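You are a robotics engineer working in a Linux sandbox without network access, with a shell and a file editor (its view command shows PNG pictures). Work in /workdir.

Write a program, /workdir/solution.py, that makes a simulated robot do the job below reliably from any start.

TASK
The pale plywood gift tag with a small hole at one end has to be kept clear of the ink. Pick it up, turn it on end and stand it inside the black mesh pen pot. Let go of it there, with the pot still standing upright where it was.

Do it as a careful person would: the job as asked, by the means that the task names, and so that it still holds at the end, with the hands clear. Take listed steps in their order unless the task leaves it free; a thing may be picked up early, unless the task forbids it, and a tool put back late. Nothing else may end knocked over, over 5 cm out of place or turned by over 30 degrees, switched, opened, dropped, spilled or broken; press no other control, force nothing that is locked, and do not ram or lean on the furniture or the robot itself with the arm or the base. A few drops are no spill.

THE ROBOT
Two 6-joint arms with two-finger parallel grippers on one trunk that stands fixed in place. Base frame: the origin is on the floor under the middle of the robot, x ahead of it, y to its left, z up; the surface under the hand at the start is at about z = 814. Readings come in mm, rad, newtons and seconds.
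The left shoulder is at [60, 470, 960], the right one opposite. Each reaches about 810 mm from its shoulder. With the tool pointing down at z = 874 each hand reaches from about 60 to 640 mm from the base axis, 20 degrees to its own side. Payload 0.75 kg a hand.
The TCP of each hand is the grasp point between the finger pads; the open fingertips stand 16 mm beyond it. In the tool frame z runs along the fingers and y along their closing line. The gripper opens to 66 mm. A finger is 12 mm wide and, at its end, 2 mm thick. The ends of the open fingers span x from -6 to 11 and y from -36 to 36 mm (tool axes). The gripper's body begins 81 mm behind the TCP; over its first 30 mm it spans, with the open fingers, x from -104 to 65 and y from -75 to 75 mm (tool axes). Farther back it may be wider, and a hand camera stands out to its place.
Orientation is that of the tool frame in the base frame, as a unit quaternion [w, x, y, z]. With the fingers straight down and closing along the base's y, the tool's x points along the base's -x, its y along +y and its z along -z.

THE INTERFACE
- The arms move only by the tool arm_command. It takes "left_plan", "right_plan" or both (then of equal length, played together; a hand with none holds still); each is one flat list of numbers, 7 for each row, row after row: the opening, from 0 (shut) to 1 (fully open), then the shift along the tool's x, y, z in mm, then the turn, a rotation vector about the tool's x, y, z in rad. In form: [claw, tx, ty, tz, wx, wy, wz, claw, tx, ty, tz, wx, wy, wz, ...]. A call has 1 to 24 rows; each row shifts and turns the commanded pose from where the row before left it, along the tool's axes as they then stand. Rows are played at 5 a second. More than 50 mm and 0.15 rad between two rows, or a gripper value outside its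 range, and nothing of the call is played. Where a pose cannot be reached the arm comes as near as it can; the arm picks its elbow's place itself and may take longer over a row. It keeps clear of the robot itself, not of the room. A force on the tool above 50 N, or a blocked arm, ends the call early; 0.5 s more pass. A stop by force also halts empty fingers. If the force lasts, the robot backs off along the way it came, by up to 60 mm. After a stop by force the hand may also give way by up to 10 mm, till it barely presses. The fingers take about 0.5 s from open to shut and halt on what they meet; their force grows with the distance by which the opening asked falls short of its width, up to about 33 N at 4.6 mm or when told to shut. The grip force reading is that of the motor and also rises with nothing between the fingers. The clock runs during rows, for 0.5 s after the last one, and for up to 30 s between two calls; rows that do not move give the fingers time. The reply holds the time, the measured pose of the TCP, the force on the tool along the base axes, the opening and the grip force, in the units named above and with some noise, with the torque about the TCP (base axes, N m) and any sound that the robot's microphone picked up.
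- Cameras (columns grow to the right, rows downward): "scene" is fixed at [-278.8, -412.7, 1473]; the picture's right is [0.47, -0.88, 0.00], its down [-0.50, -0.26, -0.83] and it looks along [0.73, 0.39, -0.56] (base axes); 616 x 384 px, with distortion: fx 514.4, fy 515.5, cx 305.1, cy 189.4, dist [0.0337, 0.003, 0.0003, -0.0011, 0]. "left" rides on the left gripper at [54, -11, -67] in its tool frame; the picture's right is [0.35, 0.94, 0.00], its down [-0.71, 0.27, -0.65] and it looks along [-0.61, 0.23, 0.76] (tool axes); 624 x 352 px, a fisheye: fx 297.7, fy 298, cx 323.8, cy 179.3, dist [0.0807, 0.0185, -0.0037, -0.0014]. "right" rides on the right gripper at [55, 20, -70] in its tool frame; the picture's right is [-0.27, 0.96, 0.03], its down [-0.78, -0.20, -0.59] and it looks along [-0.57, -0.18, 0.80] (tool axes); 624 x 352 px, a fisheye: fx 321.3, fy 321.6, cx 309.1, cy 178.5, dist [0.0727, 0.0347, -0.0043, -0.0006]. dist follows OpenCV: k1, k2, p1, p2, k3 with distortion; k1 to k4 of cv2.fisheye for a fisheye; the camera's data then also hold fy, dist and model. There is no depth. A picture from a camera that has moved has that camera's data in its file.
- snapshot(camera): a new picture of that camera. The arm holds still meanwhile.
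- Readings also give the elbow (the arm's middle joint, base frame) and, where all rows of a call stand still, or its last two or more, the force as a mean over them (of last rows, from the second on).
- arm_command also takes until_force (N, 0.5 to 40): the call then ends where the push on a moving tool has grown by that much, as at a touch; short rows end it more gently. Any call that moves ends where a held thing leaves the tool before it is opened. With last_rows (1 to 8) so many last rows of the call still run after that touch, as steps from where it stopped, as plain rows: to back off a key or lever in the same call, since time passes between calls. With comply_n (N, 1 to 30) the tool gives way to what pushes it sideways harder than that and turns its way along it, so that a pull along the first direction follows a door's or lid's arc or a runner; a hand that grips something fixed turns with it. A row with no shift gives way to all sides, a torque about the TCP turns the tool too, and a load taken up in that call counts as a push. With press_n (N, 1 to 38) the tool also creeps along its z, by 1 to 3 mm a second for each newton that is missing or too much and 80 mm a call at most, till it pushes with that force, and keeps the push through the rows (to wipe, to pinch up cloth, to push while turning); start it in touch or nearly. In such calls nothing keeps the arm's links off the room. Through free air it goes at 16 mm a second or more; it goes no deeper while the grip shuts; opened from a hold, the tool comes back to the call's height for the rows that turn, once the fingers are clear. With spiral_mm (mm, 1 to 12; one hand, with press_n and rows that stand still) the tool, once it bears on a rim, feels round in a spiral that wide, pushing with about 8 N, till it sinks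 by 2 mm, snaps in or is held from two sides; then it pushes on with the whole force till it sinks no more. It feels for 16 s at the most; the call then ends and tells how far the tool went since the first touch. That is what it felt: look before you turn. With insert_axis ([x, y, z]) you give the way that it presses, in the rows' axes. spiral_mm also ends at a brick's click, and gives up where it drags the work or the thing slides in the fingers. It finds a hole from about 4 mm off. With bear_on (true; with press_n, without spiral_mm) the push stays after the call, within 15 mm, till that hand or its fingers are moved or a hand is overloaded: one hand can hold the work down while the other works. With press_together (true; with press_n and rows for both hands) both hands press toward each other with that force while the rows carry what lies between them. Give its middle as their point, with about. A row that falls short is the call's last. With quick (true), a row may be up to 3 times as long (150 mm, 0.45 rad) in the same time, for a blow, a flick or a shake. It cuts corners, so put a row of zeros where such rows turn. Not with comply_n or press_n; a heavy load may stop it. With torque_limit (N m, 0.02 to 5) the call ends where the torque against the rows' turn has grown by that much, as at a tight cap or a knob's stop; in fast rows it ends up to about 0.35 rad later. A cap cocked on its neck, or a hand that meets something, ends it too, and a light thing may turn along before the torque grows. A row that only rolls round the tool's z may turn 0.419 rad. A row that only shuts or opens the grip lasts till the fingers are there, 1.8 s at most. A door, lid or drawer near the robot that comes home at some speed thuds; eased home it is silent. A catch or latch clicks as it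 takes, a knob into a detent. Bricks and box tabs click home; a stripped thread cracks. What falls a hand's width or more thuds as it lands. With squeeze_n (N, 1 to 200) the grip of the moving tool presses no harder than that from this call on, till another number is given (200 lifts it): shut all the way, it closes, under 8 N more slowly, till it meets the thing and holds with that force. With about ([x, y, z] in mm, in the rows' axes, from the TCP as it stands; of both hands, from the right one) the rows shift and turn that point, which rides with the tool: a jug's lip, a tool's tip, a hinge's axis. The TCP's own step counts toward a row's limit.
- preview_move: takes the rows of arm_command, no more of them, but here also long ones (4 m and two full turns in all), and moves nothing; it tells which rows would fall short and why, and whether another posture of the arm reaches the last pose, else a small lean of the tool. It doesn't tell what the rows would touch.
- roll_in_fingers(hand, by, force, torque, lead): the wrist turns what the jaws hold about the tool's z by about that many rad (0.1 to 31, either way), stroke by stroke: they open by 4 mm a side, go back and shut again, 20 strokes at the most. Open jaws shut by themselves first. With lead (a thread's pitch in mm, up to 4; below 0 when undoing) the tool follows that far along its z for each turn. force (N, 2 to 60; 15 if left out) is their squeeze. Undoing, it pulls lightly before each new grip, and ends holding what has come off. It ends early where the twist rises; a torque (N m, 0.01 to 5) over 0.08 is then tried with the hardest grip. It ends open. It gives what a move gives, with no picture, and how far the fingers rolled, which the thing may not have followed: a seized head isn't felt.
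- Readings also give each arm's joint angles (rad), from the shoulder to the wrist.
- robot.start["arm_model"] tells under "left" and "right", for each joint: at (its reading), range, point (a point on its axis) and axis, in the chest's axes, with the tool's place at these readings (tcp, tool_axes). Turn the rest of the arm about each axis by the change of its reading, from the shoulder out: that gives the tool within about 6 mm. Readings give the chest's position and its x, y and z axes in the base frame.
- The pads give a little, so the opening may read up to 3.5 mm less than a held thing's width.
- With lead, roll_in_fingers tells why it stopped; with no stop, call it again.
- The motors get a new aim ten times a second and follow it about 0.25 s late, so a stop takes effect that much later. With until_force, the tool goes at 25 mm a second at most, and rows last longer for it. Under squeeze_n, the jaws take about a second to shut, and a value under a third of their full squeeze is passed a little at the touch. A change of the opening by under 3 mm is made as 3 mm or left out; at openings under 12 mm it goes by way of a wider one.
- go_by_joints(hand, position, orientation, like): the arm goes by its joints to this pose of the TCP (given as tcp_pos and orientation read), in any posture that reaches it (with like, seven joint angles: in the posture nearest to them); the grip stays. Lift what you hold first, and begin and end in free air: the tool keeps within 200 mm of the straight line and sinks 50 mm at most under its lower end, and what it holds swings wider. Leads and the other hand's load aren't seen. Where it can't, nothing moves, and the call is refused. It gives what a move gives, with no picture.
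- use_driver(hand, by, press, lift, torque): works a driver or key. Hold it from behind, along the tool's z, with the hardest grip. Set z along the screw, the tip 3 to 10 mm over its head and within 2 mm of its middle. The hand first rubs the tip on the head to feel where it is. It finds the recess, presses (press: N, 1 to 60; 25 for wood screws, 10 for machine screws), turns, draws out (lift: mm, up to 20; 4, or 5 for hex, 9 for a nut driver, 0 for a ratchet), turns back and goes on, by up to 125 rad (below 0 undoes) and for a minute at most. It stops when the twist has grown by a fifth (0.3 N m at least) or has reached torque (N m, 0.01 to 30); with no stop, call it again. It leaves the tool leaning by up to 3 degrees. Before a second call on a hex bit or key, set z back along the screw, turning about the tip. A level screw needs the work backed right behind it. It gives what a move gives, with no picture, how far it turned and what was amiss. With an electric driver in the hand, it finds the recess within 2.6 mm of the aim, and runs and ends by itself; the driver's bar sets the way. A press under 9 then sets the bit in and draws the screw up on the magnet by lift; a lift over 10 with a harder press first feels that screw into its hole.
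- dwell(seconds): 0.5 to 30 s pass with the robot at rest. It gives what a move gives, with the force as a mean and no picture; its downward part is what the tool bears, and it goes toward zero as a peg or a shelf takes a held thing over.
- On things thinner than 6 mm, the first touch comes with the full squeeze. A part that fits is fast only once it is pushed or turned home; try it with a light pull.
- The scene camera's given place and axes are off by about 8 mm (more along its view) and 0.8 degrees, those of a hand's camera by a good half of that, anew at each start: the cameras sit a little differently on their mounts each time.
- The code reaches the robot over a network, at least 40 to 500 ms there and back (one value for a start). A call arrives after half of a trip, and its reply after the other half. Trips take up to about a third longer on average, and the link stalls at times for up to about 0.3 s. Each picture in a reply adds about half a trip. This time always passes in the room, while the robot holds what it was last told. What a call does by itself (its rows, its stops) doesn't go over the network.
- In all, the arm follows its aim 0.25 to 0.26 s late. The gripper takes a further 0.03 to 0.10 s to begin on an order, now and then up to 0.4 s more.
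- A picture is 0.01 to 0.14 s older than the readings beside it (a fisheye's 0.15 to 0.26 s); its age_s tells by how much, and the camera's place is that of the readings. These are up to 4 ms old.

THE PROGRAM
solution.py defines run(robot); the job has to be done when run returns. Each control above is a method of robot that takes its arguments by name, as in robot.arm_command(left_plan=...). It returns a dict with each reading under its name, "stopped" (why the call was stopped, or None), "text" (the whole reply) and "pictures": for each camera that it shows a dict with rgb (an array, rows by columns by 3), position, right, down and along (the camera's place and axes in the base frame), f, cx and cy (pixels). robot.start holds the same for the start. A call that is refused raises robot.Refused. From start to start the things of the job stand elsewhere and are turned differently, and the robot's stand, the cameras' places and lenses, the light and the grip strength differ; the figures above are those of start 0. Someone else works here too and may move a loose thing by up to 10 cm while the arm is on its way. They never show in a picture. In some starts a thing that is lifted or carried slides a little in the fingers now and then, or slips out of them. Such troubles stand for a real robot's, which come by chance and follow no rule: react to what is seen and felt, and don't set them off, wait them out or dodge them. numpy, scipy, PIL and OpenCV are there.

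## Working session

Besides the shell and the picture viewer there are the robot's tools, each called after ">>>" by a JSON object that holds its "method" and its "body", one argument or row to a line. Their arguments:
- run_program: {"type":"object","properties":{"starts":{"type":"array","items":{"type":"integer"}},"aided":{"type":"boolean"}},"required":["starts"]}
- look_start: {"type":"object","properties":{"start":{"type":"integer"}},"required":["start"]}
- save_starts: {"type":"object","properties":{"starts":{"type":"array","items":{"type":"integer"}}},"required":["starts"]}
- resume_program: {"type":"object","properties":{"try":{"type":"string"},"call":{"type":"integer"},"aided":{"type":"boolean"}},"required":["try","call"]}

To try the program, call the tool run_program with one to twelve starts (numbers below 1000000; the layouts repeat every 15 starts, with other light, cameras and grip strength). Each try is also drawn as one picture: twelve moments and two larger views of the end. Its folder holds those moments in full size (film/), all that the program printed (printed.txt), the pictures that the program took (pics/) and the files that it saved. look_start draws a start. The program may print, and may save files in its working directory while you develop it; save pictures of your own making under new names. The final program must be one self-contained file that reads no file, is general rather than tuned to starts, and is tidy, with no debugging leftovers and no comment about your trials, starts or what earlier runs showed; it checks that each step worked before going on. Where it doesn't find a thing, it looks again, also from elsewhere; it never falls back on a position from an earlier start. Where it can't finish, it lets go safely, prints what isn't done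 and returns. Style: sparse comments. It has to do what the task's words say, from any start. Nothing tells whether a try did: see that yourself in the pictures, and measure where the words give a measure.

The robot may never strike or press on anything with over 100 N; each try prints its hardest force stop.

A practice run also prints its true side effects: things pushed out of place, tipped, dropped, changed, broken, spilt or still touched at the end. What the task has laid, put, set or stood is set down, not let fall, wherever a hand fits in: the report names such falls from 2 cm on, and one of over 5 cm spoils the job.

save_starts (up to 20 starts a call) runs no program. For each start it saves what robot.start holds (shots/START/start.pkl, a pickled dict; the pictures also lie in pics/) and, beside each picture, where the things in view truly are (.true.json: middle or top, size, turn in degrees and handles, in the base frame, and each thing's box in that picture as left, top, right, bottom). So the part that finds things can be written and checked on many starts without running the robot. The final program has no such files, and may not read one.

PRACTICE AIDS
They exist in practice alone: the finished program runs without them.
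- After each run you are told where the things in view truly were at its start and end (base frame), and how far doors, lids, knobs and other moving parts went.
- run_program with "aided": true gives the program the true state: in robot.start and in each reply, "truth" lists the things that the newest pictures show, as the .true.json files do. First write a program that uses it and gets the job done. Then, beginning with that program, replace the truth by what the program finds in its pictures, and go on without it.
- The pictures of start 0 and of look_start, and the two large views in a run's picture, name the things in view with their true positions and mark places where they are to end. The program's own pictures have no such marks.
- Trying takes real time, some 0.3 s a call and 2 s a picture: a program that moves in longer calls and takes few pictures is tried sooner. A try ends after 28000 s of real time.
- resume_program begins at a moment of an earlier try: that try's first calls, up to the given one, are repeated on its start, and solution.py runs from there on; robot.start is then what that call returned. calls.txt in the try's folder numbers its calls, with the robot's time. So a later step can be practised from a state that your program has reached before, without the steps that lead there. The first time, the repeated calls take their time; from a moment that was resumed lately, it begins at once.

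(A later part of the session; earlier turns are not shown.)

```bash
cd /workdir; cat parts/a_base.py parts/f_arm.py parts/i_rig.py
```

```text
"""Stand the plywood gift tag on end in the mesh pen pot.

One hand lifts the tag by its long edges and turns it upright. The other takes it by
its faces from above, lowers it to the pot's floor and lets go.
"""
from collections import namedtuple
from copy import copy
from itertools import product
from operator import itemgetter

import cv2
import numpy as np
from scipy.ndimage import map_coordinates
from scipy.optimize import least_squares
from scipy.spatial.distance import cdist
from scipy.spatial.transform import Rotation

inverse, norm, first_item = np.linalg.inv, np.linalg.norm, itemgetter(0)

UP, LEVEL = np.array([0.0, 0.0, 1.0]), np.array([1.0, 1.0, 0.0])
FULL_GAP = 66.0
TIP = np.array([4.1, 0.0, 16.0])  # middle of the fingertips, tool frame
DESK = np.array([[170.0, -480.0], [800.0, 520.0]])  # corners of the area that is searched


def turn(vector):
    return Rotation.from_rotvec(vector).as_matrix()


def turn_vector(matrix):
    return Rotation.from_matrix(matrix).as_rotvec()


def unit(v):
    v = np.asarray(v, float)
    return v / np.maximum(np.linalg.norm(v, axis=-1, keepdims=True), 1e-12)


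def frame(position=(0, 0, 0), axes=np.eye(3)):
    pose = np.eye(4)
    pose[:3, :3], pose[:3, 3] = axes, position
    return pose


def axes_from(x, z):
    z = unit(z)
    y = unit(np.cross(z, x))
    return np.stack([np.cross(y, z), y, z], 1)


def apply(pose, points):
    return np.asarray(points, float) @ pose[:3, :3].T + pose[:3, 3]


def nudged(pose, step):
    return frame(pose[:3, 3] + step[:3], turn(step[3:6]) @ pose[:3, :3])


def shifted(pose, shift):
    return frame(pose[:3, 3] + shift, pose[:3, :3])


def difference(a, b):
    return np.r_[a[:3, 3] - b[:3, 3], turn_vector(a[:3, :3] @ b[:3, :3].T)]


def heading(angle):
    return np.array([np.cos(angle), np.sin(angle), 0.0])


def bearing(v):
    return np.arctan2(v[1], v[0])


JOINTS = [0, 1, 3, 4, 5, 6]
WRIST, FOREARM_RADIUS = 200.0, 35.0
REST = np.array([0.25, -0.1, 1.44, 0, 1.7, 0])


class Arm:
    """Kinematics and state of one arm."""

    def __init__(self, name, start):
        model = start["arm_model"][name]
        chest = frame(start["chest position"], np.array(start["chest axes"]).T)
        self.name = name
        self.zero = np.array(model["at"])[JOINTS]
        self.limits = np.array(model["range"])[JOINTS]
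        self.points = apply(chest, np.array(model["point"])[JOINTS])
        self.axes = unit(np.array(model["axis"])[JOINTS] @ chest[:3, :3].T)
        self.home = chest @ frame(model["tcp"], axes_from(model["tool_axes"][0], model["tool_axes"][2]))
        self.shoulder = self.points[1]
        self.read(start)
        self.command, self.anchored = self.pose, False
        self.opening = 1.0
        self.load = None  # pose of the held tag, tool frame
        self.mount, self.mount_quality = None, 0.0
        # Friction: the lead of each joint's command when it last moved, the way it went, and its dead band.
        self.lead, self.way = np.zeros(6), np.zeros(6)
        self.band = np.radians([0.3, 1.9, 0.4, 0.25, 0.25, 0.25])

    def read(self, reply):
        w, x, y, z = reply[self.name + "_orientation"]
        self.pose = frame(reply[self.name + "_tcp_pos"], Rotation.from_quat([x, y, z, w]).as_matrix())
        self.q = np.array(reply[self.name + "_joint angles"])[JOINTS]
        self.gap = reply[self.name + "_finger_gap"]
        self.force = np.array(reply[self.name + "_force"])

    def chain(self, q):
        """Tool pose and Jacobian at joint angles q."""
        pose, points, axes = np.eye(4), [], []
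        for point, axis, rotation in zip(self.points, self.axes, turn(self.axes * (q - self.zero)[:, None])):
            points.append(apply(pose, point))
            axes.append(pose[:3, :3] @ axis)
            pose = pose @ frame(point - rotation @ point, rotation)
        pose = pose @ self.home
        return pose, np.c_[np.cross(axes, pose[:3, 3] - points), axes].T

    def forearm(self, q):
        """Tool pose, and points along the forearm."""
        pose, jacobian = self.chain(q)
        back = jacobian[3:, 3] * np.sign(self.axes[3] @ (self.points[2] - self.points[4]))
        return pose, apply(pose, [0, 0, -WRIST]) + np.outer(range(30, 300, 30), back)

    def solve(self, pose, seed=None):
        """Joint angles for a pose, and the miss that is left (mm)."""
        q = (self.q if seed is None else seed).copy()
        weight = np.array([1, 1, 1, 200, 200, 200.0])
        for _ in range(60):
            reached, jacobian = self.chain(q)
            miss = difference(pose, reached) * weight
            if norm(miss) < 0.02:
                break
            jacobian = jacobian * weight[:, None]
            step = np.linalg.solve(jacobian.T @ jacobian + (4 + norm(miss)) * np.eye(6), jacobian.T @ miss)
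            q = np.clip(q + step * min(1, 0.4 / np.abs(step).max()), *self.limits.T)
        return q, norm(miss)

    def postures(self, pose):
        """The joint angles that reach a pose well clear of the limits and of full stretch."""
        out = apply(pose, [0, 0, -WRIST]) - self.shoulder
        if norm(out) > 598 or norm(out[:2]) < 190:
            return []
        bend = 2 * np.arccos(norm(out) / 606)
        swing = np.arctan2(out[1], out[0]) * np.sign(self.axes[0, 2])
        arm = [swing, 1.373 - np.arcsin(out[2] / norm(out)) - bend / 2, bend + 0.196]
        straight, jacobian = self.chain(np.r_[arm, 0, 0, 0])
        roll, pitch = jacobian[3:, 3], jacobian[3:, 4]
        basis = np.stack([roll, pitch, np.cross(roll, pitch)], 1)
        m = basis.T @ pose[:3, :3] @ straight[:3, :3].T @ basis
        found = []
        for k in (1, -1):
            wrist = np.arctan2(k * m[1, 0], -k * m[2, 0]), k * np.arccos(np.clip(m[0, 0], -1, 1)), np.arctan2(k * m[0, 1], k * m[0, 2])
            q = np.r_[arm, wrist]
            if (q > self.limits[:, 0] + 0.15).all() and (q < self.limits[:, 1] - 0.15).all() and abs(q[4]) > 0.25:
                found.append(q)
        return sorted(found, key=lambda q: abs(q[3]))

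    def leads(self, step, held):
        """How far the command has to lead each joint for it to make this step."""
        way = np.sign(step)
        low, high = (self.lead + (k - self.way) / 2 * self.band for k in (-1, 1))
        return np.where(np.abs(step) > 0.001, np.where(way > 0, high, low), np.clip(held, low, high))

    def held(self):
        return np.clip(self.solve(self.command)[0] - self.q, -0.1, 0.1)

    def learn(self, before, step):
        """Update the friction figures after a free move from the joint angles before, whose last step is given."""
        held, moved = self.held(), self.q - before
        for j in range(6):
            way = np.sign(step[j] if abs(step[j]) > 0.001 else moved[j])
            change = (held[j] - self.lead[j]) * way
            if abs(moved[j]) > 0.001:
                if way == -self.way[j] and np.abs(moved).max() < 0.15 and change > 0:
                    self.band[j] = change
                self.lead[j], self.way[j] = held[j], way
            elif way == self.way[j] and change > 0:
                self.lead[j] = held[j]
            elif way == -self.way[j]:
                self.band[j] = max(self.band[j], change)


class Setback(Exception):
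    """A step didn't work; the job can be taken up again."""


class Rig:
    """Moves the arms and takes pictures, in the frame of the belief."""

    def __init__(self, robot):
        self.robot = robot
        self.arms = {name: Arm(name, robot.start) for name in ("left", "right")}
        self.belief = Belief(self.arms, View(robot.start["pictures"]["scene"]).pose)
        self.planner = Planner(self.belief)
        for name, arm in self.arms.items():
            self.check_mount(arm, robot.start["pictures"][name])

    def check_mount(self, arm, picture):
        view = View(picture)
        view.pose = inverse(arm.pose) @ view.pose
        mount, quality = calibrate_mount(view)
        if quality > arm.mount_quality or arm.mount is None:
            arm.mount, arm.mount_quality = (mount if quality > 0.4 else view.pose), quality

    def view(self, name, picture=None, calibrate=False):
        picture = picture or self.robot.snapshot(camera=name)["pictures"][name]
        view, arm = View(picture, name=name), self.arms.get(name)
        if arm:
            if calibrate and arm.mount_quality < 0.97:
                self.check_mount(arm, picture)
            view.pose = arm.mount
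            view.hidden = finger_mask(view, arm.gap)
        view.pose = self.belief.camera(name)
        return view

    def absorb(self, reply):
        short = any("out of reach" in key for key in reply)
        for arm in self.arms.values():
            arm.read(reply)
            if short or reply["stopped"]:
                arm.command, arm.anchored = arm.pose, False
        if short or reply["stopped"]:
            raise Setback(reply["stopped"] or "a pose is out of reach")

    def play(self, arm, poses, openings=None):
        """Send commanded poses as rows, and give the arm a moment to come to rest."""
        openings = list([arm.opening] * len(poses) if openings is None else openings)
        rows = []
        for pose, opening in zip(poses + poses[-1:] * 2, openings + openings[-1:] * 2):
            start, way = arm.command, difference(pose, arm.command)
            for share in np.linspace(0, 1, int(max(norm(way[:3]) / 48, norm(way[3:]) / 0.145)) + 2)[1:]:
                ahead = nudged(start, share * way)
                step = inverse(arm.command) @ ahead
                rows.append([opening, *step[:3, 3], *turn_vector(step[:3, :3])])
                arm.command, arm.opening = ahead, opening
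        for first in range(0, len(rows), 24):
            self.absorb(self.robot.arm_command(**{arm.name + "_plan": np.ravel(rows[first:first + 24]).tolist()}))

    def move(self, arm, goal, pace=12.0, touching=False, start=None):
        """A straight move at pace mm a row."""
        start = self.belief.tool(arm) if start is None else start
        before, offsets = arm.q, self.belief.offsets(arm)
        way = difference(goal, start)
        count = int(max(norm(way[:3]) / pace, norm(way[3:]) / 0.06)) + 1
        q, lead, poses = arm.solve(start, before + offsets)[0] - offsets, arm.held(), []
        for k in range(1, count + 1):
            ahead, miss = arm.solve(nudged(start, way * k / count), q + offsets)
            if miss > 3 or np.abs(ahead - offsets - q).max() > 0.6:
                raise Setback("a pose is out of reach")
            step = (ahead - offsets - q) * count
            lead = arm.leads(step, lead)
            if k == 1:
                poses.append(arm.chain(q + lead)[0])
            q = ahead - offsets
            poses.append(arm.chain(q + lead)[0])
        self.play(arm, poses)
        if not touching:
            arm.learn(before, step)

    def settle(self, arm, goal, within=2.5, pace=12.0):
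        for _ in range(4):
            self.move(arm, goal, pace)
            miss = difference(goal, self.belief.tool(arm))
            if norm(miss[:2]) < within and abs(miss[2]) < 1.5 * within and norm(miss[3:]) < 0.007 * within:
                break

    def lift(self, arm, height, pace=8.0):
        """Straight up, as far as the arm's reach allows."""
        tool = self.belief.tool(arm)
        for rise in np.arange(height, 5, -10):
            if norm(apply(tool, [0, 0, -WRIST]) + rise * UP - arm.shoulder) < 601:
                return self.move(arm, shifted(tool, rise * UP), pace)

    def anchor(self, arm):
        """Rows are relative. A move by the joints to where the arm is makes the commanded pose a known one."""
        aim = arm.q + arm.lead - arm.way * arm.band / 2
        pose = arm.chain(aim)[0]
        x, y, z, w = Rotation.from_matrix(pose[:3, :3]).as_quat().tolist()
        try:
            reply = self.robot.go_by_joints(
                hand=arm.name, position=pose[:3, 3].tolist(), orientation=[w, x, y, z], like=np.insert(aim, 2, 0).tolist())
        except self.robot.Refused:
            return
        arm.command, arm.anchored = pose, True
        self.absorb(reply)

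    def grip(self, arm, gap):
        rows = max(1, int(abs(arm.gap - gap) / 8))
        openings = np.clip(np.linspace(arm.gap, gap, rows + 1)[1:] / FULL_GAP, 0, 1)
        self.play(arm, [arm.command] * rows, openings)

    def travel(self, arm, goal):
        """Go to a posture by the joints."""
        if np.abs(goal - self.belief.joints(arm)).max() < 0.05:
            return
        if not arm.anchored:
            self.anchor(arm)
        stops = self.planner.route(arm, goal)
        if stops is None:
            raise Setback("there is no clear way for the arm")
        before, offsets = arm.q, self.belief.offsets(arm)
        q, aims = before, [before + arm.held()]
        for stop in stops:
            step, q = stop - offsets - q, stop - offsets
            last, aim = aims[-1], q + arm.leads(step, arm.lead)
            moves = [arm.chain(at)[1] @ (aim - last) for at in np.linspace(last, aim, 5)]
            count = int(max(max(norm(m[:3]) / 35, norm(m[3:]) / 0.12) for m in moves) + np.abs(step).max() * 2) + 1
            aims += list(np.linspace(last, aim, count + 1)[1:])
        easing = [aim + (aims[-2] - aim) * share for share in (0.5, 0.2, 0)]
        self.play(arm, [arm.chain(at)[0] for at in aims[1:-1] + easing])
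        if np.abs(goal - self.belief.joints(arm)).max() > 0.2:
            raise Setback("the arm didn't take the posture")
        arm.learn(before, step)

    def rest(self, arm):
        if self.planner.route(arm, REST) is None:
            self.travel(self.planner.other(arm), REST)
        self.travel(arm, REST)
```

```bash
cd /workdir; cat parts/j_job.py parts/z_debug.py
```

```text
SWEEP = [(400, 0), (400, -200), (400, 200), (550, -100), (550, 100), (270, -100), (270, 100)]


class Job(Rig):
    plan = None
    lay_still = False

    def spot(self, thing, view, search=True):
        """Find a thing on the desk in a view; returns its pose as that view has it, or None."""
        belief, fit = self.belief, None
        pose, scale = belief.pose(thing), belief.scale(thing)
        for searching in (False, True) if search else (False,):
            if searching:
                rough = belief.spread(belief.DESK) > 8
                zooms = np.geomspace(0.75, 1.33, 11) if rough else np.array([0.9, 0.95, 1, 1.05, 1.1])
                if thing == "tag":
                    fit = search_tag(view, pose[2, 3], scale, zooms)
                else:
                    fit = search_pot(view, belief.desk, scale, zooms)
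            elif thing in belief.known:
                fit = track_tag(view, pose, scale, 20) if thing == "tag" else track_pot(view, pose[:3, 3], scale, 20)
            if fit:
                seen = inverse(view.pose) @ fit.pose
                if belief.update(thing, view, fit):
                    seen[:3, 3] *= belief.scale(thing) / scale
                    return view.pose @ seen
        return None

    def look_at(self, arm, target, distances=(330, 290, 370), slopes=(0.9, 0.75, 1.05, 0.6), swing=0.0):
        bearings = bearing(target - arm.shoulder) + swing + np.array([0, 0.35, -0.35, 0.7, -0.7])
        q = self.planner.lookout(arm, target, distances, slopes, bearings)
        if q is not None:
            self.travel(arm, q)
        return self.view(arm.name, calibrate=True)

    def find(self, thing, arms):
        """Look for a thing where it was last seen, and then over the whole desk."""
        belief = self.belief
        places = [belief.pose(thing)[:2, 3]] if thing in belief.known else []
        for place in places + SWEEP:
            for arm in arms:
                view = self.look_at(arm, np.r_[place, belief.desk + 30])
                if self.spot(thing, view) is not None:
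                    return arm, view
        raise Setback(f"the {thing} wasn't found")

    def survey(self):
        """Find both things. Seeing them from both hands also tells the errors of the arms."""
        view = self.view("scene")
        for thing in ("tag", "pot"):
            self.spot(thing, view)
        for arm in self.arms.values():
            if not arm.anchored:
                self.rest(arm)
        for thing, other in (("pot", "tag"), ("tag", "pot")):
            arm, view = self.find(thing, list(self.arms.values()))
            self.spot(other, view, search=False)
            view = self.look_at(self.planner.other(arm), np.r_[self.belief.pose(thing)[:2, 3], self.belief.desk + 30])
            self.spot(thing, view)
            self.spot(other, view, search=False)

    def slide(self, arm, start, shift, q):
        self.rest(self.planner.other(arm))
        self.grip(arm, 6)
        self.travel(arm, q)
        self.settle(arm, shifted(start, 20 * UP), within=4)
        self.view(arm.name)
        self.move(arm, shifted(start, -10 * UP), pace=4, touching=True)
        self.move(arm, shifted(start, shift - 10 * UP), pace=6, touching=True, start=shifted(start, -10 * UP))
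        self.view(arm.name)
        self.lift(arm, 60)
        self.grip(arm, FULL_GAP)

    def prepare(self):
        for strokes_left in (2, 1, 0):
            before = self.belief.pose("tag")
            crowded = self.survey()
            tag = self.belief.pose("tag")
            self.lay_still = norm(difference(tag, before)[:3]) < 10
            if self.planner.free_spot is None:
                self.planner.free_spot = tag[:3, 3]
            self.plan, stroke = self.planner.choose(bool(crowded))
            if not (stroke and strokes_left):
                break
            self.slide(*stroke)
        if self.plan is None:
            raise Setback("the tag can't be reached where it lies")

    def recover(self):
        """Lift the hands out of whatever they were doing, and open those that hold nothing."""
        tools = {arm: self.belief.tool(arm) for arm in self.arms.values()}
        meeting = norm(np.subtract(*tools.values())[:3, 3]) < 130
        for arm, tool in tools.items():
            if arm.gap < 0.4:
                arm.load = None
            rise = self.belief.pose("pot")[2, 3] + 20 - apply(tool, front_points(arm))[:, 2].min()
            if meeting and self.plan:
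                rise = 70 * (arm is self.plan.taker)
            if arm.load is None and arm.opening == 0:
                self.grip(arm, arm.gap + 10)
            self.lift(arm, rise)
        for arm in tools:
            if arm.load is None and arm.opening < 1:
                self.grip(arm, FULL_GAP)

    def attempt(self):
        self.recover()
        if all(arm.load is None for arm in self.arms.values()):
            self.prepare()
            self.pick(self.plan)
        if self.plan.giver.load is not None:
            self.hand_over(self.plan)
        self.insert(self.plan)

    def landing(self, plan):
        """Tool poses in the tag's frame that bring the fingertips down beside it.

        A tag nearly as wide as the opening is met by one finger first, which nudges it while the other comes down.
        """
        tag, spare = self.belief.pose("tag"), (FULL_GAP - TAG_WIDTH * self.belief.scale("tag")) / 2
        options = []
        for side in (-1, 1) if spare < 3 else ():
            aside, axes = np.array([0.0, side, 0.0]), turn([-0.14 * side, 0, 0])
            pivot = apply(plan.grasp, TIP) + FULL_GAP / 2 * aside
            tilted = frame(pivot - axes @ pivot, axes) @ plan.grasp
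            poses = [shifted(tilted, 3 * aside), shifted(tilted, -(spare + 3) * aside), shifted(plan.grasp, -(spare + 6) * aside)]
            room = min(self.planner.room(tag @ pose) for pose in poses)
            reach = norm(apply(tag @ tilted, [0, 0, -WRIST]) - plan.giver.shoulder)
            if room > 6 and reach < 595:
                options.append((reach / 10 - min(room, 20), poses))
        return min(options, key=first_item)[1] if options else [plan.grasp]

    def tag_below(self, arm, last):
        """The lying tag's pose from close by, levelled, and the height of the higher fingertip over it."""
        tag = self.spot("tag", self.view(arm.name), search=False)
        if tag is None:
            return last, None
        if norm(difference(tag, last) * [1, 1, 0, 0, 0, 80]) > 22:
            raise Setback("the tag has moved")
        tips = apply(inverse(tag) @ self.belief.tool(arm), TIP + np.outer([1, -1], [0, FULL_GAP / 2, 0]))
        return frame(tag[:3, 3], turn(bearing(tag[:3, 0]) * UP)), tips[:, 2].max()

    def pick(self, plan):
        arm, belief = plan.giver, self.belief
        self.rest(plan.taker)
        tag = belief.pose("tag")
        self.travel(arm, arm.solve(hovering(tag @ plan.grasp, 90), plan.grasp_joints)[0])
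        self.settle(arm, hovering(tag @ plan.grasp, 65), within=4)
        tag, tips = self.tag_below(arm, tag)
        if tips is None and not self.lay_still:
            raise Setback("the tag isn't where it was")
        landing = self.landing(plan)
        for _ in range(4):
            for height in (30, 11):
                self.settle(arm, shifted(tag @ landing[0], height * UP), within=4)
                tag, tips = self.tag_below(arm, tag)
            pressed = [shifted(tag @ pose, -6 * UP) for pose in landing]
            for start, goal in zip([None] + pressed, pressed):
                self.move(arm, goal, pace=3 if start is None else 1.5, touching=True, start=start)
            tag, tips = self.tag_below(arm, tag)
            if tips is None or tips < -1:
                break
            self.lift(arm, 50)
        else:
            raise Setback("the fingers didn't come down beside the tag")
        self.grip(arm, 0)
        arm.load = inverse(plan.grasp)
        self.check_hold(arm)
        self.lift(arm, 70)
        self.check_hold(arm)

    def check_hold(self, arm):
        if arm.gap < 0.4:
            arm.load = None
            raise Setback("the tag isn't in the hand")

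    def held_tag(self, view, arm):
        """Measure how the tag sits in a hand; returns its pose, or None."""
        tool = self.belief.tool(arm)
        tag = track_held_tag(view, tool @ arm.load, self.belief.scale("tag"))
        if tag is not None:
            arm.load = inverse(tool) @ tag
        if arm is self.plan.taker:
            arm.load[:3, :3] = axes_from(arm.load[:3, 0], [0, arm.load[1, 2], 0])
        return tag

    def hand_over(self, plan):
        giver, taker, belief = plan.giver, plan.taker, self.belief
        self.travel(giver, plan.giver_joints)
        self.check_hold(giver)
        self.held_tag(self.view(giver.name), giver)
        goal = belief.tool(giver) @ giver.load @ plan.upright @ plan.pinch
        self.travel(taker, taker.solve(shifted(goal, 80 * UP), REST)[0])
        self.move(taker, shifted(goal, 40 * UP))
        self.settle(taker, goal)
        self.check_hold(giver)
        self.grip(taker, 0)
        self.check_hold(taker)
        self.held_tag(self.view(giver.name), giver)
        tag = belief.tool(giver) @ giver.load
        giver.load, taker.load = None, inverse(belief.tool(taker)) @ tag
        self.grip(giver, FULL_GAP)
        self.move(giver, shifted(belief.tool(giver), 45 * tag[:3, 2]), pace=8)
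        self.check_hold(taker)
        self.held_tag(self.view(giver.name), taker)
        home = unit((taker.shoulder - tag[:3, 3]) * [1, 1, 0])
        self.move(taker, shifted(belief.tool(taker), 30 * UP + 40 * home - 25 * tag[:3, 2]))

    def insert(self, plan):
        eye, arm, belief = plan.giver, plan.taker, self.belief
        self.rest(eye)
        pinch = inverse(arm.load @ plan.upright)
        _, above, q = self.planner.over_pot(arm, pinch)
        if above is None:
            raise Setback("the pot can't be reached")
        self.travel(arm, arm.solve(shifted(above @ pinch, 15 * UP), q)[0])
        self.move(arm, above @ pinch)
        self.check_hold(arm)
        planned = belief.pose("pot")[:3, 3]
        normal = above[:3, 1] * np.sign(above[:3, 1] @ (planned - eye.shoulder))
        swing = bearing(normal) - bearing(planned - eye.shoulder)
        view = self.look_at(eye, planned - 10 * UP, (300, 340, 380), (0.65, 0.8, 0.5), swing)
        half, depth = TAG_LENGTH / 2 * belief.scale("tag"), (POT_HEIGHT - POT_FLOOR) * belief.scale("pot")
        for height in (10, -25, -depth - 5):
            pot = self.spot("pot", view)
            if pot is not None:
                rim = pot[:3, 3]
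            if height > 0 and pot is None or norm(rim - planned) > 20:
                raise Setback("the pot isn't where it was")
            if height > -30:
                self.held_tag(view, arm)
            goal = frame(rim + (half + height) * UP, above[:3, :3]) @ inverse(arm.load @ plan.upright)
            self.move(arm, goal, pace=6, touching=height < 0)
            self.check_hold(arm)
            view = self.view(eye.name)
        self.spot("pot", view)
        self.grip(arm, 10)
        arm.load = None
        self.view(eye.name)
        self.lift(arm, 70, pace=6)
        self.rest(arm)
        self.spot("pot", self.view(eye.name))
        self.rest(eye)


def run(robot):
    job = Job(robot)
    for _ in range(5):
        try:
            job.attempt()
            return
        except (Setback, robot.Refused) as trouble:
            print("setback:", trouble)




# ---- debug add-on ----
import pickle as _pk, traceback as _tb, sys as _sys
np.set_printoptions(precision=1, suppress=True, linewidth=200)
_LOG=[]; _S={}; _OUT=[]; _print=print
def print(*a):
    _OUT.append(' '.join(str(x) for x in a))
    if not _sys._getframe(1).f_code.co_name.startswith(('_','f')) : _print(*a)
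_D=np.array([1,1,1,57.3,57.3,57.3])
def _who():
    f=_sys._getframe(2); n=[]
    while f:
        if f.f_code.co_name in Job.__dict__: n.append(f.f_code.co_name)
        f=f.f_back
    return '/'.join(n[::-1][-2:])
def _true(k):
    for t in _S.get('truth') or []:
        if k in t['name'] and ('gift' in t['name'] or 'pen pot' in t['name']): return t
class _Spy:
    def __init__(s,r): s.r=r; s.start=r.start; s.Refused=r.Refused; _S['truth']=r.start.get('truth'); _S['n']=0
    def __getattr__(s,k):
        def f(**kw):
            try: o=getattr(s.r,k)(**kw)
            except s.r.Refused as e: print('  REFUSED',k,_who(),e); raise
            _S['n']+=1
            if k=='snapshot': _S['truth']=o.get('truth')
            else: _S['r']=o
            if o.get('stopped'): print('  STOP',_S['n'],_who(),o['stopped'])
            for l in o['text'].split('\n'):
                if 'out of reach' in l or not l.startswith(('left','right','chest','t:','taken','stop')): print('  TEXT',_S['n'],_who(),l)
            return o
        return f
def _wrap(cls,name,after):
    old=getattr(cls,name)
    def new(self,*a,**k):
        o=old(self,*a,**k); after(self,o,*a,**k); return o
    setattr(cls,name,new)
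def _view(j,v,name,*a,**k):
    _LOG.append((_who(),name,{'pictures':{name:{'rgb':v.rgb}},'truth':_S.get('truth')},dict(v.__dict__),j.belief.x.copy(),{h:(j.belief.tool(a),a.gap) for h,a in j.arms.items()},{}))
    t,p=_true('tag'),_true('pot')
    if 'insert' in _who() and t and p: print(f"[{len(_LOG)-1}] TRUE pot {p['centre']} {p.get('tilt')} tag {np.subtract(t['centre'],p['centre'])} tilt {t.get('tilt')} z {t.get('foot_top_z')}")
def _err(j,thing,pose):
    t=_true(thing)
    if t is None: return ''
    c=apply(pose,[0,0,-2 if thing=='tag' else -POT_HEIGHT/2*j.belief.scale('pot')]); return f"err {c-t['centre']} tilt {t.get('tilt')} yaw {t.get('yaw')}"
def _spot(j,p,thing,v,*a,**k):
    s=f'[{len(_LOG)-1}] c{_S["n"]} spot {thing} {v.name} '
    if p is None: print(s+'none'); return
    s+=f'{p[:3,3]} sc {j.belief.scale(thing):.3f} {_err(j,thing,p)}'
    if v.name!='scene' and thing=='tag':
        a=j.arms[v.name]; T=inverse(p)@j.belief.tool(a)
        if T[2,3]<120: s+=f' tips {apply(T,TIP+[0,a.gap/2,0])} {apply(T,TIP-[0,a.gap/2,0])}'
    print(s)
_oh=Job.held_tag
def _nh(j,v,arm,*a,**k):
    _S['exp']=j.belief.tool(arm)@arm.load; return _oh(j,v,arm,*a,**k)
Job.held_tag=_nh
def _held(j,f,v,arm,*a,**k):
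    exp=_S['exp']; _LOG[-1][-1]['expected']=exp; _LOG[-1][-1]['fit']=f
    p=f
    print(f'[{len(_LOG)-1}] c{_S["n"]} held {v.name}','none exp'+_err(j,'tag',exp) if f is None else f'd {difference(p,exp)*_D} {_err(j,"tag",p)}')
def _mv(j,o,a,goal,*x,**k):
    print(f'   move c{_S["n"]} {a.name} {_who()} miss {difference(j.belief.tool(a),goal)*_D} F {a.force} gap {a.gap} held {(a.held()*573).round()}')
def _tv(j,o,a,goal,*x,**k):
    print(f'   travel c{_S["n"]} t{_S.get("r",{}).get("t")} {a.name} {_who()} miss {(j.belief.joints(a)-goal)*57.3} gap {a.gap} held {(a.held()*573).round()}')
def _gr(j,o,a,gap,*x,**k): print(f'grip c{_S["n"]} {a.name} to {gap:.1f}: {a.gap} force {_S["r"][a.name+"_grasp_force"]}')
def _pl(P,pl,*a,**k):
    pl,st=pl
    if st: print('STROKE',st.arm.name,st.shift,round(P.room(st.start,SHUT_POINTS)),a)
    if pl is None: print('no plan'); return
    B=P.belief; H=pl.giver.chain(pl.giver_joints)[0]; held=H@inverse(pl.grasp)@pl.upright
    print(f"PLAN {pl.cost:.0f} {pl.giver.name} lean {np.degrees(np.arcsin(-pl.grasp[2,0])):.0f} along {apply(pl.grasp,TIP)[0]:.0f} room {P.room(B.pose('tag')@pl.grasp):.0f} end {pl.upright[0,2]:.0f} tilt {np.degrees(np.arccos(min(1,held[2,2]))):.0f} at {(held[:3,3]-B.pose('tag')[:3,3]).round()} pinch {np.degrees(np.arcsin(pl.pinch[0,2])):.0f} offs {B.x[:12]*57.3}")
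_wrap(Rig,'view',_view); _wrap(Job,'spot',_spot); _wrap(Job,'held_tag',_held); _wrap(Rig,'move',_mv); _wrap(Rig,'travel',_tv); _wrap(Rig,'grip',_gr); _wrap(Planner,'choose',_pl)
_run=run
def run(robot):
    try: _run(_Spy(robot))
    except Exception: print(_tb.format_exc()[-400:])
    finally:
        _pk.dump(_LOG,open('log.pkl','wb'))
        open('dbg.txt','w').write('\n'.join(_OUT)+'\n')
```

```bash
cd /workdir; cat parts/b_view.py parts/c_fingers.py parts/d_tag.py parts/e_pot.py parts/g_belief.py
```

```text
class View:
    """A picture with its lens and its camera's pose."""

    def __init__(self, picture, pose=None, name="scene"):
        self.name = name
        self.rgb = np.asarray(picture["rgb"])
        self.hidden = np.zeros(self.rgb.shape[:2], np.uint8)
        self.glare = cv2.erode(np.uint8(smooth(self.rgb, 1.0).min(2) > 244), np.ones((5, 5), np.uint8))
        self.focal = np.array([picture["f"], picture.get("fy", picture["f"])])
        self.centre = np.array([picture["cx"], picture["cy"]])
        self.dist = np.r_[picture.get("dist", []), np.zeros(5)]
        self.fisheye = picture.get("model") == "fisheye"
        if pose is None:
            pose = frame(picture["position"], axes_from(picture["right"], picture["along"]))
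        self.pose = pose

    def project(self, points):
        local = (np.asarray(points, float) - self.pose[:3, 3]) @ self.pose[:3, :3]
        flat, depth, k = local[..., :2], local[..., 2:], self.dist
        if self.fisheye:
            r = np.maximum(norm(flat, axis=-1, keepdims=True), 1e-9)
            t = np.minimum(np.arctan2(r, depth), 1.6)
            flat = flat / r * t * (1 + k[0] * t**2 + k[1] * t**4 + k[2] * t**6 + k[3] * t**8)
        else:
            flat = flat / np.maximum(depth, 1.0)
            r2 = np.minimum((flat**2).sum(-1, keepdims=True), 2.0)
            skew = k[[3, 2]]
            flat = flat * (1 + k[0] * r2 + k[1] * r2**2 + k[4] * r2**3 + 2 * (flat @ skew)[..., None]) + r2 * skew
        return flat * self.focal + self.centre

    def shows(self, pixels):
        size = np.array(self.rgb.shape[1::-1])
        return ((pixels > 3) & (pixels < size - 4)).all(-1) & (lookup(self.hidden, pixels) == 0)

    def edge_normals(self, points, tangents):
        """Pixels of outline points, and the picture's normals to the outline there."""
        pixels = self.project(points)
        along = unit(self.project(points + 0.1 * tangents) - pixels)
        return pixels, along[..., ::-1] * [1, -1]


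def smooth(image, sigma=0.7):
    return cv2.GaussianBlur(image.astype(np.float32), (0, 0), sigma)


def sample(image, pixels):
    if image.ndim == 3:
        return np.stack([sample(layer, pixels) for layer in np.moveaxis(image, 2, 0)], -1)
    return map_coordinates(image, [pixels[..., 1], pixels[..., 0]], order=1, mode="nearest")


def contrast(image, outside, inside):
    """In a grey picture the rise in brightness; in a coloured one any change."""
    return outside - inside if image.ndim == 2 else norm(outside - inside, axis=-1)


def lookup(image, pixels):
    columns = np.clip(np.rint(pixels[..., 0]), 0, image.shape[1] - 1).astype(np.intp)
    rows = np.clip(np.rint(pixels[..., 1]), 0, image.shape[0] - 1).astype(np.intp)
    return image[rows, columns]


def grid(*spans):
    return np.stack(np.meshgrid(*spans, indexing="ij"), -1).reshape(-1, len(spans))


def span(half, step):
    return np.linspace(-half, half, 2 * int(round(half / step)) + 1)


def find_steps(image, pixels, normals, reach):
    """Place and size of the strongest contrast along each normal."""
    offsets = span(reach + 1, 0.25)
    line = pixels[:, None] + offsets[:, None] * normals[:, None]
    along = (normals[:, ::-1] * [1, -1])[:, None]
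    profile = np.mean([sample(image, line + k * along) for k in (-1.5, 0, 1.5)], 0)
    rise, offsets = contrast(image, profile[:, 8:], profile[:, :-8]), offsets[4:-4]
    near = np.abs(offsets - offsets[rise.argmax(1)][:, None]) <= 1.5
    weight = (np.maximum(rise - 0.6 * rise.max(1)[:, None], 0) + 1e-9) * near
    return pixels + (weight @ offsets / weight.sum(1))[:, None] * normals, rise.max(1)


Fit = namedtuple("Fit", "pose covariance agrees visible")


def fit_outline(view, image, pose, points, tangents, slack, least_rise, pixels=None, tolerance=0.8):
    """Move a pose till its outline lies on the picture's edges."""
    step = np.zeros(6)
    for reach in (5, 3, 2.5):
        now = nudged(pose, step)
        expected, normals = view.edge_normals(apply(now, points), tangents @ now[:3, :3].T)
        found, rise = find_steps(image, expected if pixels is None else pixels, normals, reach)
        pixels = None
        visible = view.shows(found) & (lookup(view.glare, found) == 0)
        used = visible & (rise > least_rise)

        def misfit(x):
            gaps = ((view.project(apply(nudged(pose, x), points)) - found) * normals).sum(1)
            return np.r_[gaps * used / 0.4, x / slack]

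        solved = least_squares(misfit, step, x_scale="jac", loss="cauchy" if reach < 5 else "soft_l1", max_nfev=30)
        step = solved.x
    agrees = used & (np.abs(solved.fun[:-6]) * 0.4 < tolerance)
    covariance = inverse(solved.jac.T @ solved.jac + np.diag(0.1 / np.square(slack)))
    return Fit(nudged(pose, step), covariance, agrees, visible)


def slide_outline(view, image, pose, points, tangents, reach, turns=(0,)):
    """Shift, zoom and turn an outline in the picture to where it meets the most edges."""
    pixels, normals = view.edge_normals(apply(pose, points), tangents @ pose[:3, :3].T)
    seen = view.shows(pixels)
    middle = pixels[seen].mean(0) if seen.any() else pixels.mean(0)
    shifts = grid(*[span(reach, 2)] * 2)[:, None]
    best, best_score = pixels, -np.inf
    for zoom, angle in grid(1 + span(min(reach, 32) / 400, 0.04), turns):
        spin = turn(angle * UP)[:2, :2]
        placed = middle + zoom * (pixels - middle) @ spin.T
        tried, out = placed[::2] + shifts, 2 * normals[::2] @ spin.T
        rise = np.clip(contrast(image, lookup(image, tried + out), lookup(image, tried - out)), -10, 20)
        score = np.where(view.shows(tried), rise, 3).mean(1)
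        if score.max() > best_score:
            best, best_score = placed + shifts[score.argmax()], score.max()
    return best


# Outline of one open finger as its hand camera sees it, tool frame.
FINGER = np.array([[15.13, 47.83, -14], [9.02, 35.15, 15.91], [9.02, 33, 15.91], [-0.73, 33, 16], [-17.13, 37.46, -30]])


def calibrate_mount(view):
    """Camera pose in the tool frame, from the outline of the open fingers, and the share of it that agrees."""
    points, tangents = [], []
    for side in (-1, 1):
        corners = FINGER * [1, side, 1]
        for i, share in ((0, np.linspace(0, 0.92, 14)), (2, np.linspace(0.2, 0.8, 10)), (3, np.linspace(0.06, 1, 16))):
            edge = corners[i + 1] - corners[i]
            points += list(corners[i] + share[:, None] * edge)
            tangents += [-side * unit(edge)] * len(share)
    points, tangents = np.array(points), np.array(tangents)
    grey = smooth(view.rgb.mean(2))
    light = np.log(grey + 10)
    normals = view.edge_normals(points, tangents)[1]
    shifts = grid(*[span(16.5, 1.5)] * 3)
    pixels = view.project(points - shifts[:, None])
    score = np.clip(sample(light, pixels + 4 * normals) - sample(light, pixels - 4 * normals), -0.2, 0.5).mean(1)
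    fits = []
    for _ in range(4):
        shift = shifts[score.argmax()]
        score[norm(shifts - shift, axis=1) < 3.5] = -1
        fits.append(fit_outline(view, grey, frame(-shift), points, tangents, [10] * 3 + [0.001] * 3, 15))
    best = max(fits, key=lambda fit: fit.agrees.sum())
    return inverse(best.pose) @ view.pose, best.agrees.mean()


def finger_mask(view, gap):
    """The pixels that the hand's own fingers cover; the view is in the tool frame."""
    mask = np.zeros(view.rgb.shape[:2], np.uint8)
    corners = np.vstack([[[21, 62, -42]], FINGER, [[-27, 40, -58], [18, 42, -62], [24, 62, -62]]])
    corners = corners - [0, (FULL_GAP - gap) / 2, 0]
    rim = np.concatenate([np.linspace(a, b, 8) for a, b in zip(corners, np.roll(corners, -1, 0))])
    for side in (-1, 1):
        cv2.fillPoly(mask, [np.round(view.project(rim * [1, side, 1])).astype(np.int32)], 1)
    return cv2.dilate(mask, np.ones((7, 7), np.uint8))


# The tag at scale 1: x runs toward the hole, z stands out of the face that is seen.
TAG_LENGTH, TAG_WIDTH, TAG_THICKNESS = 90.0, 60.0, 4.0
TAG_CORNERS = np.array([[-45, -30, 0], [33, -30, 0], [45, -16, 0], [45, 16, 0], [33, 30, 0], [-45, 30, 0.0]])
TAG_HOLE = np.array([38.0, 0.0, 0.0])
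TAG_FACE = grid(np.linspace(-38, 28, 12), span(24, 6), [0])


def tag_outline():
    points, tangents, sides = [], [], []
    for side, (a, b) in enumerate(zip(TAG_CORNERS, np.roll(TAG_CORNERS, -1, 0))):
        along, count = unit(b - a), int(norm(b - a) / 3)
        points += list(np.linspace(a + 2.5 * along, b - 2.5 * along, count))
        tangents += [-along] * count
        sides += [side] * count
    return np.array(points), np.array(tangents), np.array(sides)


TAG_POINTS, TAG_TANGENTS, TAG_SIDES = tag_outline()


def tag_images(view):
    """Pictures in which the tag is darker than its surroundings: by brightness and by paleness."""
    rgb = smooth(view.rgb)
    return -rgb[..., 2], smooth(-200 * (rgb[..., 2] + 10) / (rgb[..., :2].max(2) + 30), 0.5)


def tag_quality(view, fit, scale):
    """The share of the visible outline that agrees; 0 where it can't be the tag."""
    counts = np.bincount(TAG_SIDES, fit.agrees, 6)
    if min(counts[:2].sum(), counts[3:5].sum()) < 5 or max(counts[5], counts[1:4].sum()) < 7:
        return 0.0
    grey = smooth(view.rgb.mean(2), 0.5)

    def shades(points):
        pixels = view.project(apply(fit.pose, points * scale))
        return sample(grey, pixels)[view.shows(pixels)]

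    face = shades(TAG_FACE)
    if len(face) < 20 or np.median(face) < 45 or np.median(np.abs(np.diff(face))) > 0.05 * np.median(face):
        return 0.0
    cross = np.array([[1, 0, 0], [-1, 0, 0], [0, 1, 0], [0, -1, 0]])
    hole, around = shades(TAG_HOLE + 0.7 * cross), shades(TAG_HOLE + 4.8 * cross)
    if len(around) == len(hole) == 4 and hole.min() > 0.92 * min(around.min(), np.median(face)):
        return 0.0
    return fit.agrees.sum() / max(fit.visible.sum(), 40)


def track_tag(view, pose, scale, reach, tilt=0.05, least=0.7):
    """Fit the tag near where it is expected; None if it isn't there."""
    best, best_quality = None, least
    for image in tag_images(view):
        points = TAG_POINTS * scale
        pixels = slide_outline(view, image, pose, points, TAG_TANGENTS, reach, span(0.1, 0.05))
        fit = fit_outline(view, image, pose, points, TAG_TANGENTS, [60, 60, 60, tilt, tilt, 0.3], 4, pixels)
        quality = tag_quality(view, fit, scale)
        if quality > best_quality:
            best, best_quality = fit, quality
        if quality > 0.9:
            break
    return best


def track_held_tag(view, pose, scale, reach=12):
    """Fit a held tag, which may have slid in its plane, against any background; None if it isn't there."""
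    flip = np.eye(4)
    if apply(inverse(pose), view.pose[:3, 3])[2] < 0:
        flip = frame(-TAG_THICKNESS * scale * UP, np.diag([1, -1, -1]))
    view = copy(view)
    view.pose = inverse(pose @ flip) @ view.pose
    light = 50 * np.log(smooth(view.rgb) + 15)
    image = light - 0.75 * light.mean(2, keepdims=True)
    points = TAG_POINTS * scale
    face = view.project(TAG_FACE * scale)
    if view.shows(face).mean() < 0.3:
        return None
    unlike = norm(image - np.median(sample(image, face[view.shows(face)]), 0), axis=2)
    shifts = grid(span(reach, 1.5), span(reach, 1.5), [0])
    best, best_score = None, -np.inf
    for angle in span(reach / 50, 0.04):
        spin = turn(angle * UP)
        pixels, normals = view.edge_normals(points @ spin.T + shifts[:, None], TAG_TANGENTS @ spin.T)
        inside, outside = pixels - 3 * normals, pixels + 3 * normals
        edges = np.minimum(norm(lookup(image, outside) - lookup(image, inside), axis=-1), 6) - np.minimum(lookup(unlike, inside), 12) / 3
        score = np.where(view.shows(pixels), edges, 1).mean(1) - 0.01 * norm(shifts, axis=1)
        if score.max() > best_score:
            best, best_score = frame(shifts[score.argmax()], spin), score.max()
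    fit = fit_outline(view, image, best, points, TAG_TANGENTS, [10, 10, 3, 0.005, 0.02, 0.1], 1.5, tolerance=1.0)
    counts = np.bincount(TAG_SIDES, fit.agrees, 6)
    if min(counts[0], counts[4], counts[[1, 2, 3, 5]].sum()) < 4 or fit.agrees.sum() < 0.5 * max(fit.visible.sum(), 40):
        return None
    return pose @ flip @ fit.pose @ flip


def search_tag(view, height, scale, zooms):
    """Look for the tag lying flat anywhere on the desk."""
    cell, middle = 2.5, DESK.mean(0)
    xs, ys = (np.arange(low, high, cell) for low, high in DESK.T)
    pixels = view.project(grid(xs, ys, [height]))
    shown = view.shows(pixels).reshape(len(xs), -1).T
    flat = sample(-sum(tag_images(view)), pixels).reshape(len(xs), -1).T
    flat = np.where(shown, flat, np.nan).astype(np.float32)
    size = int(np.hypot(len(xs), len(ys)))
    candidates = []
    for yaw in np.radians(np.arange(0, 180, 6)):
        spin = turn(yaw * UP)[:2, :2]
        warp = np.c_[spin, (middle - DESK[0]) / cell - spin @ [size / 2, size / 2]]
        level = cv2.warpAffine(flat, warp, (size, size), flags=cv2.INTER_LINEAR | cv2.WARP_INVERSE_MAP, borderValue=np.nan)
        across, along = (np.nan_to_num(np.clip(np.roll(level, -1, k) - np.roll(level, 1, k), -25, 25)) for k in (0, 1))
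        clutter = cv2.blur(np.abs(across) + np.abs(along), (20, 12))
        across, along = cv2.blur(across, (26, 1)), cv2.blur(along, (1, 14))
        for zoom in zooms:
            a, b = (int(round(side * scale * zoom / 2 / cell)) for side in (TAG_LENGTH, TAG_WIDTH))
            sides = np.minimum(np.roll(across, b, 0), -np.roll(across, -b, 0))
            score = 2 * sides + np.roll(along, a, 1) - np.roll(along, -a, 1) - 2 * clutter
            _, best, _, place = cv2.minMaxLoc(score)
            candidates.append((best, middle + spin @ (np.array(place) - size / 2) * cell, yaw, zoom))
    eye, tried, found = view.pose[:3, 3], [], []
    for _, place, yaw, zoom in sorted(candidates, key=lambda c: -c[0]):
        if sum(norm(place - other) < 25 for other in tried) >= 2:
            continue
        tried.append(place)
        for way in (yaw, yaw + np.pi):
            fit = track_tag(view, frame(eye + (np.r_[place, height] - eye) / zoom, turn(way * UP)), scale, 4, tilt=0.02)
            if fit and fit.agrees.mean() > 0.65 and fit.agrees[np.isin(TAG_SIDES, (1, 3))].mean() > 0.4:
                found.append(fit)
        if any(fit.agrees.mean() > 0.97 for fit in found) or len(tried) >= 8:
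            break
    return max(found, key=lambda fit: fit.agrees.sum(), default=None)


# The pot at scale 1; its frame sits in the middle of the rim's top.
POT_RADIUS, POT_BORE, POT_HEIGHT, POT_FLOOR = 40.4, 37.5, 96.5, 3.0
POT_RIM, POT_FOOT = 5.0, 9.0
RING = np.array([heading(a) for a in np.linspace(0, 2 * np.pi, 48, endpoint=False)])


def pot_outline(eye):
    """The rim's outer and inner edge and the foot's outer edge, seen from this point of the pot's frame."""
    along = np.cross(UP, RING)
    bands = ((POT_RADIUS, 0, POT_RIM, 1), (POT_BORE, 0, POT_RIM, -1), (POT_RADIUS - 0.5, POT_HEIGHT - POT_FOOT, POT_HEIGHT, 1))
    points, tangents = [], []
    for radius, top, bottom, side in bands:
        outward = side * np.cross(along, eye - radius * RING + top * UP)
        points.append(radius * RING - np.where(outward[:, 2:] > 0, top, bottom) * UP)
        tangents.append(-side * along)
    return np.concatenate(points), np.concatenate(tangents)


def track_pot(view, rim, scale, reach):
    """Fit the upright pot near where it is expected; None if it isn't there."""
    image = smooth(view.rgb[..., :2].mean(2))
    pose = frame(rim)
    points, tangents = pot_outline((view.pose[:3, 3] - rim) / scale)
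    pixels = slide_outline(view, image / 2, pose, points * scale, tangents, reach)
    fit = fit_outline(view, image, pose, points * scale, tangents, [60, 60, 60, 0.02, 0.02, 0.001], 6, pixels, 1.0)
    outer, inner, foot = fit.agrees.reshape(3, -1).mean(1)
    pixels = view.project(apply(fit.pose, (RING * 0.6 * POT_RADIUS - (POT_HEIGHT - POT_FLOOR) * UP) * scale))
    around = view.project(apply(fit.pose, (RING * 1.4 * POT_RADIUS - POT_HEIGHT * UP) * scale))
    dark = np.percentile(sample(image, pixels), 30) < 0.7 * np.percentile(sample(image, around), 75)
    return fit if dark and min(outer, foot) > 0.3 and inner > 0.15 and outer + inner + foot > 1.3 else None


def search_pot(view, desk, scale, zooms):
    """Look for the pot standing anywhere on the desk."""
    light = np.log(smooth(view.rgb[..., :2].mean(2), 1.0) + 10)
    eye, ring = view.pose[:3, 3], RING[::3]
    places = grid(*(np.arange(low, high, 4.0) for low, high in DESK.T), [desk])
    pixels = view.project(places)
    places = places[view.shows(pixels) & (lookup(light, pixels) < lookup(cv2.dilate(light, np.ones((99, 99))), pixels) - 0.3)]
    if not len(places):
        return None

    def shades(size, radius, height):
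        return lookup(light, view.project(places[:, None] + (ring * radius + height * UP) * size))

    scores = []
    for size in scale * np.asarray(zooms):
        wire = shades(size, POT_RADIUS - 1.5, POT_HEIGHT - POT_RIM / 2)
        beside = np.minimum(*(shades(size, POT_RADIUS + k, POT_HEIGHT - POT_RIM / 2) for k in (-10, 6)))
        foot = shades(size, POT_RADIUS + 10, POT_FLOOR) - np.maximum(*(shades(size, r, POT_FLOOR) for r in (15, 33)))
        scores.append(2 * np.clip(beside - wire, -0.1, 0.25).mean(1) + np.clip(foot, -0.3, 0.5).mean(1))
    scores, found = np.array(scores), []
    for _ in range(5):
        k, i = np.unravel_index(scores.argmax(), scores.shape)
        scores[:, norm(places - places[i], axis=1) < 10] = -np.inf
        found.append(track_pot(view, eye + (places[i] - eye) / zooms[k] + POT_HEIGHT * scale * UP, scale, 12))
    return max(filter(None, found), key=lambda fit: fit.agrees.sum(), default=None)


class Belief:
    """Kalman filter over the desk's height, the two things, and the errors of arms and cameras."""

    OFFSETS = {"left": slice(0, 6), "right": slice(6, 12)}
    CAMERA = {"left": slice(12, 15), "right": slice(15, 18), "scene": slice(18, 24)}
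    PLACE = {"tag": slice(24, 28), "pot": slice(28, 32)}  # x, y, height over the desk, yaw
    SCALE = {"tag": 32, "pot": 33}
    DESK = 34
    LOOSE = np.array([300, 300, 1.5, 3.0])

    def __init__(self, arms, scene):
        self.arms, self.scene = arms, scene
        self.x = np.r_[np.zeros(32), 1.0, 1.0, 765.0]
        joints = np.radians([1.0, 0.6, 0.7, 2.5, 2.0, 2.0])
        spread = np.r_[joints, joints, [0.005] * 6, [7] * 3, [0.009] * 3, self.LOOSE, self.LOOSE, 0.07, 0.07, 50]
        self.covariance = np.diag(spread**2)
        self.known = set()

    @property
    def desk(self):
        return self.x[self.DESK]

    def spread(self, index):
        return np.sqrt(self.covariance[index, index])

    def scale(self, thing):
        return self.x[self.SCALE[thing]]

    def offsets(self, arm):
        return self.x[self.OFFSETS[arm.name]]

    def joints(self, arm):
        return arm.q + self.offsets(arm)

    def tool(self, arm):
        return arm.chain(self.joints(arm))[0]

    def camera(self, name, x=None):
        x = self.x if x is None else x
        if name == "scene":
            return nudged(self.scene, x[self.CAMERA[name]])
        arm = self.arms[name]
        return arm.chain(arm.q + x[self.OFFSETS[name]])[0] @ frame(axes=turn(x[self.CAMERA[name]])) @ arm.mount

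    def pose(self, thing, x=None):
        x = self.x if x is None else x
        place = x[self.PLACE[thing]]
        top = x[self.DESK] + x[self.SCALE[thing]] * (TAG_THICKNESS if thing == "tag" else POT_HEIGHT)
        return frame(place[:3] + top * UP, turn(place[3] * UP))

    def update(self, thing, view, fit):
        """Take in a fit, as the same place or as a new one; False if it is neither."""
        scale = self.scale(thing)
        lever = np.eye(6)
        lever[:3, 3:] = np.cross(np.eye(3), fit.pose[:3, 3] - view.pose[:3, 3]).T
        noise = 4 * fit.covariance + lever @ np.diag([0.9] * 3 + [0.004] * 3) ** 2 @ lever.T
        sight = 0.005 * (fit.pose[:3, 3] - view.pose[:3, 3])
        noise[:3, :3] += np.outer(sight, sight)
        size = 6 if thing == "tag" else 3
        weight = inverse(np.linalg.cholesky(noise[:size, :size]))

        def misfit(x):
            seen = inverse(self.camera(view.name, x)) @ self.pose(thing, x)
            seen[:3, 3] *= scale / x[self.SCALE[thing]]
            return weight @ difference(view.pose @ seen, fit.pose)[:size]

        for moved in (False, True) if thing in self.known else (True,):
            x, covariance, place = self.x.copy(), self.covariance.copy(), self.PLACE[thing]
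            if moved:
                x[place] = *fit.pose[:2, 3], 0, np.arctan2(fit.pose[1, 0], fit.pose[0, 0])
                covariance[place, :] = covariance[:, place] = 0
                covariance[place, place] = np.diag(self.LOOSE**2)
            root = np.linalg.cholesky(covariance)
            solved = least_squares(lambda u: np.r_[u, misfit(x + root @ u)], np.zeros(len(x)), method="lm", xtol=1e-3)
            if 2 * solved.cost < (40 if moved else 22):
                self.x = x + root @ solved.x
                self.covariance = root @ inverse(solved.jac.T @ solved.jac) @ root.T
                self.known.add(thing)
                view.pose = self.camera(view.name)
                return True
        return False
```

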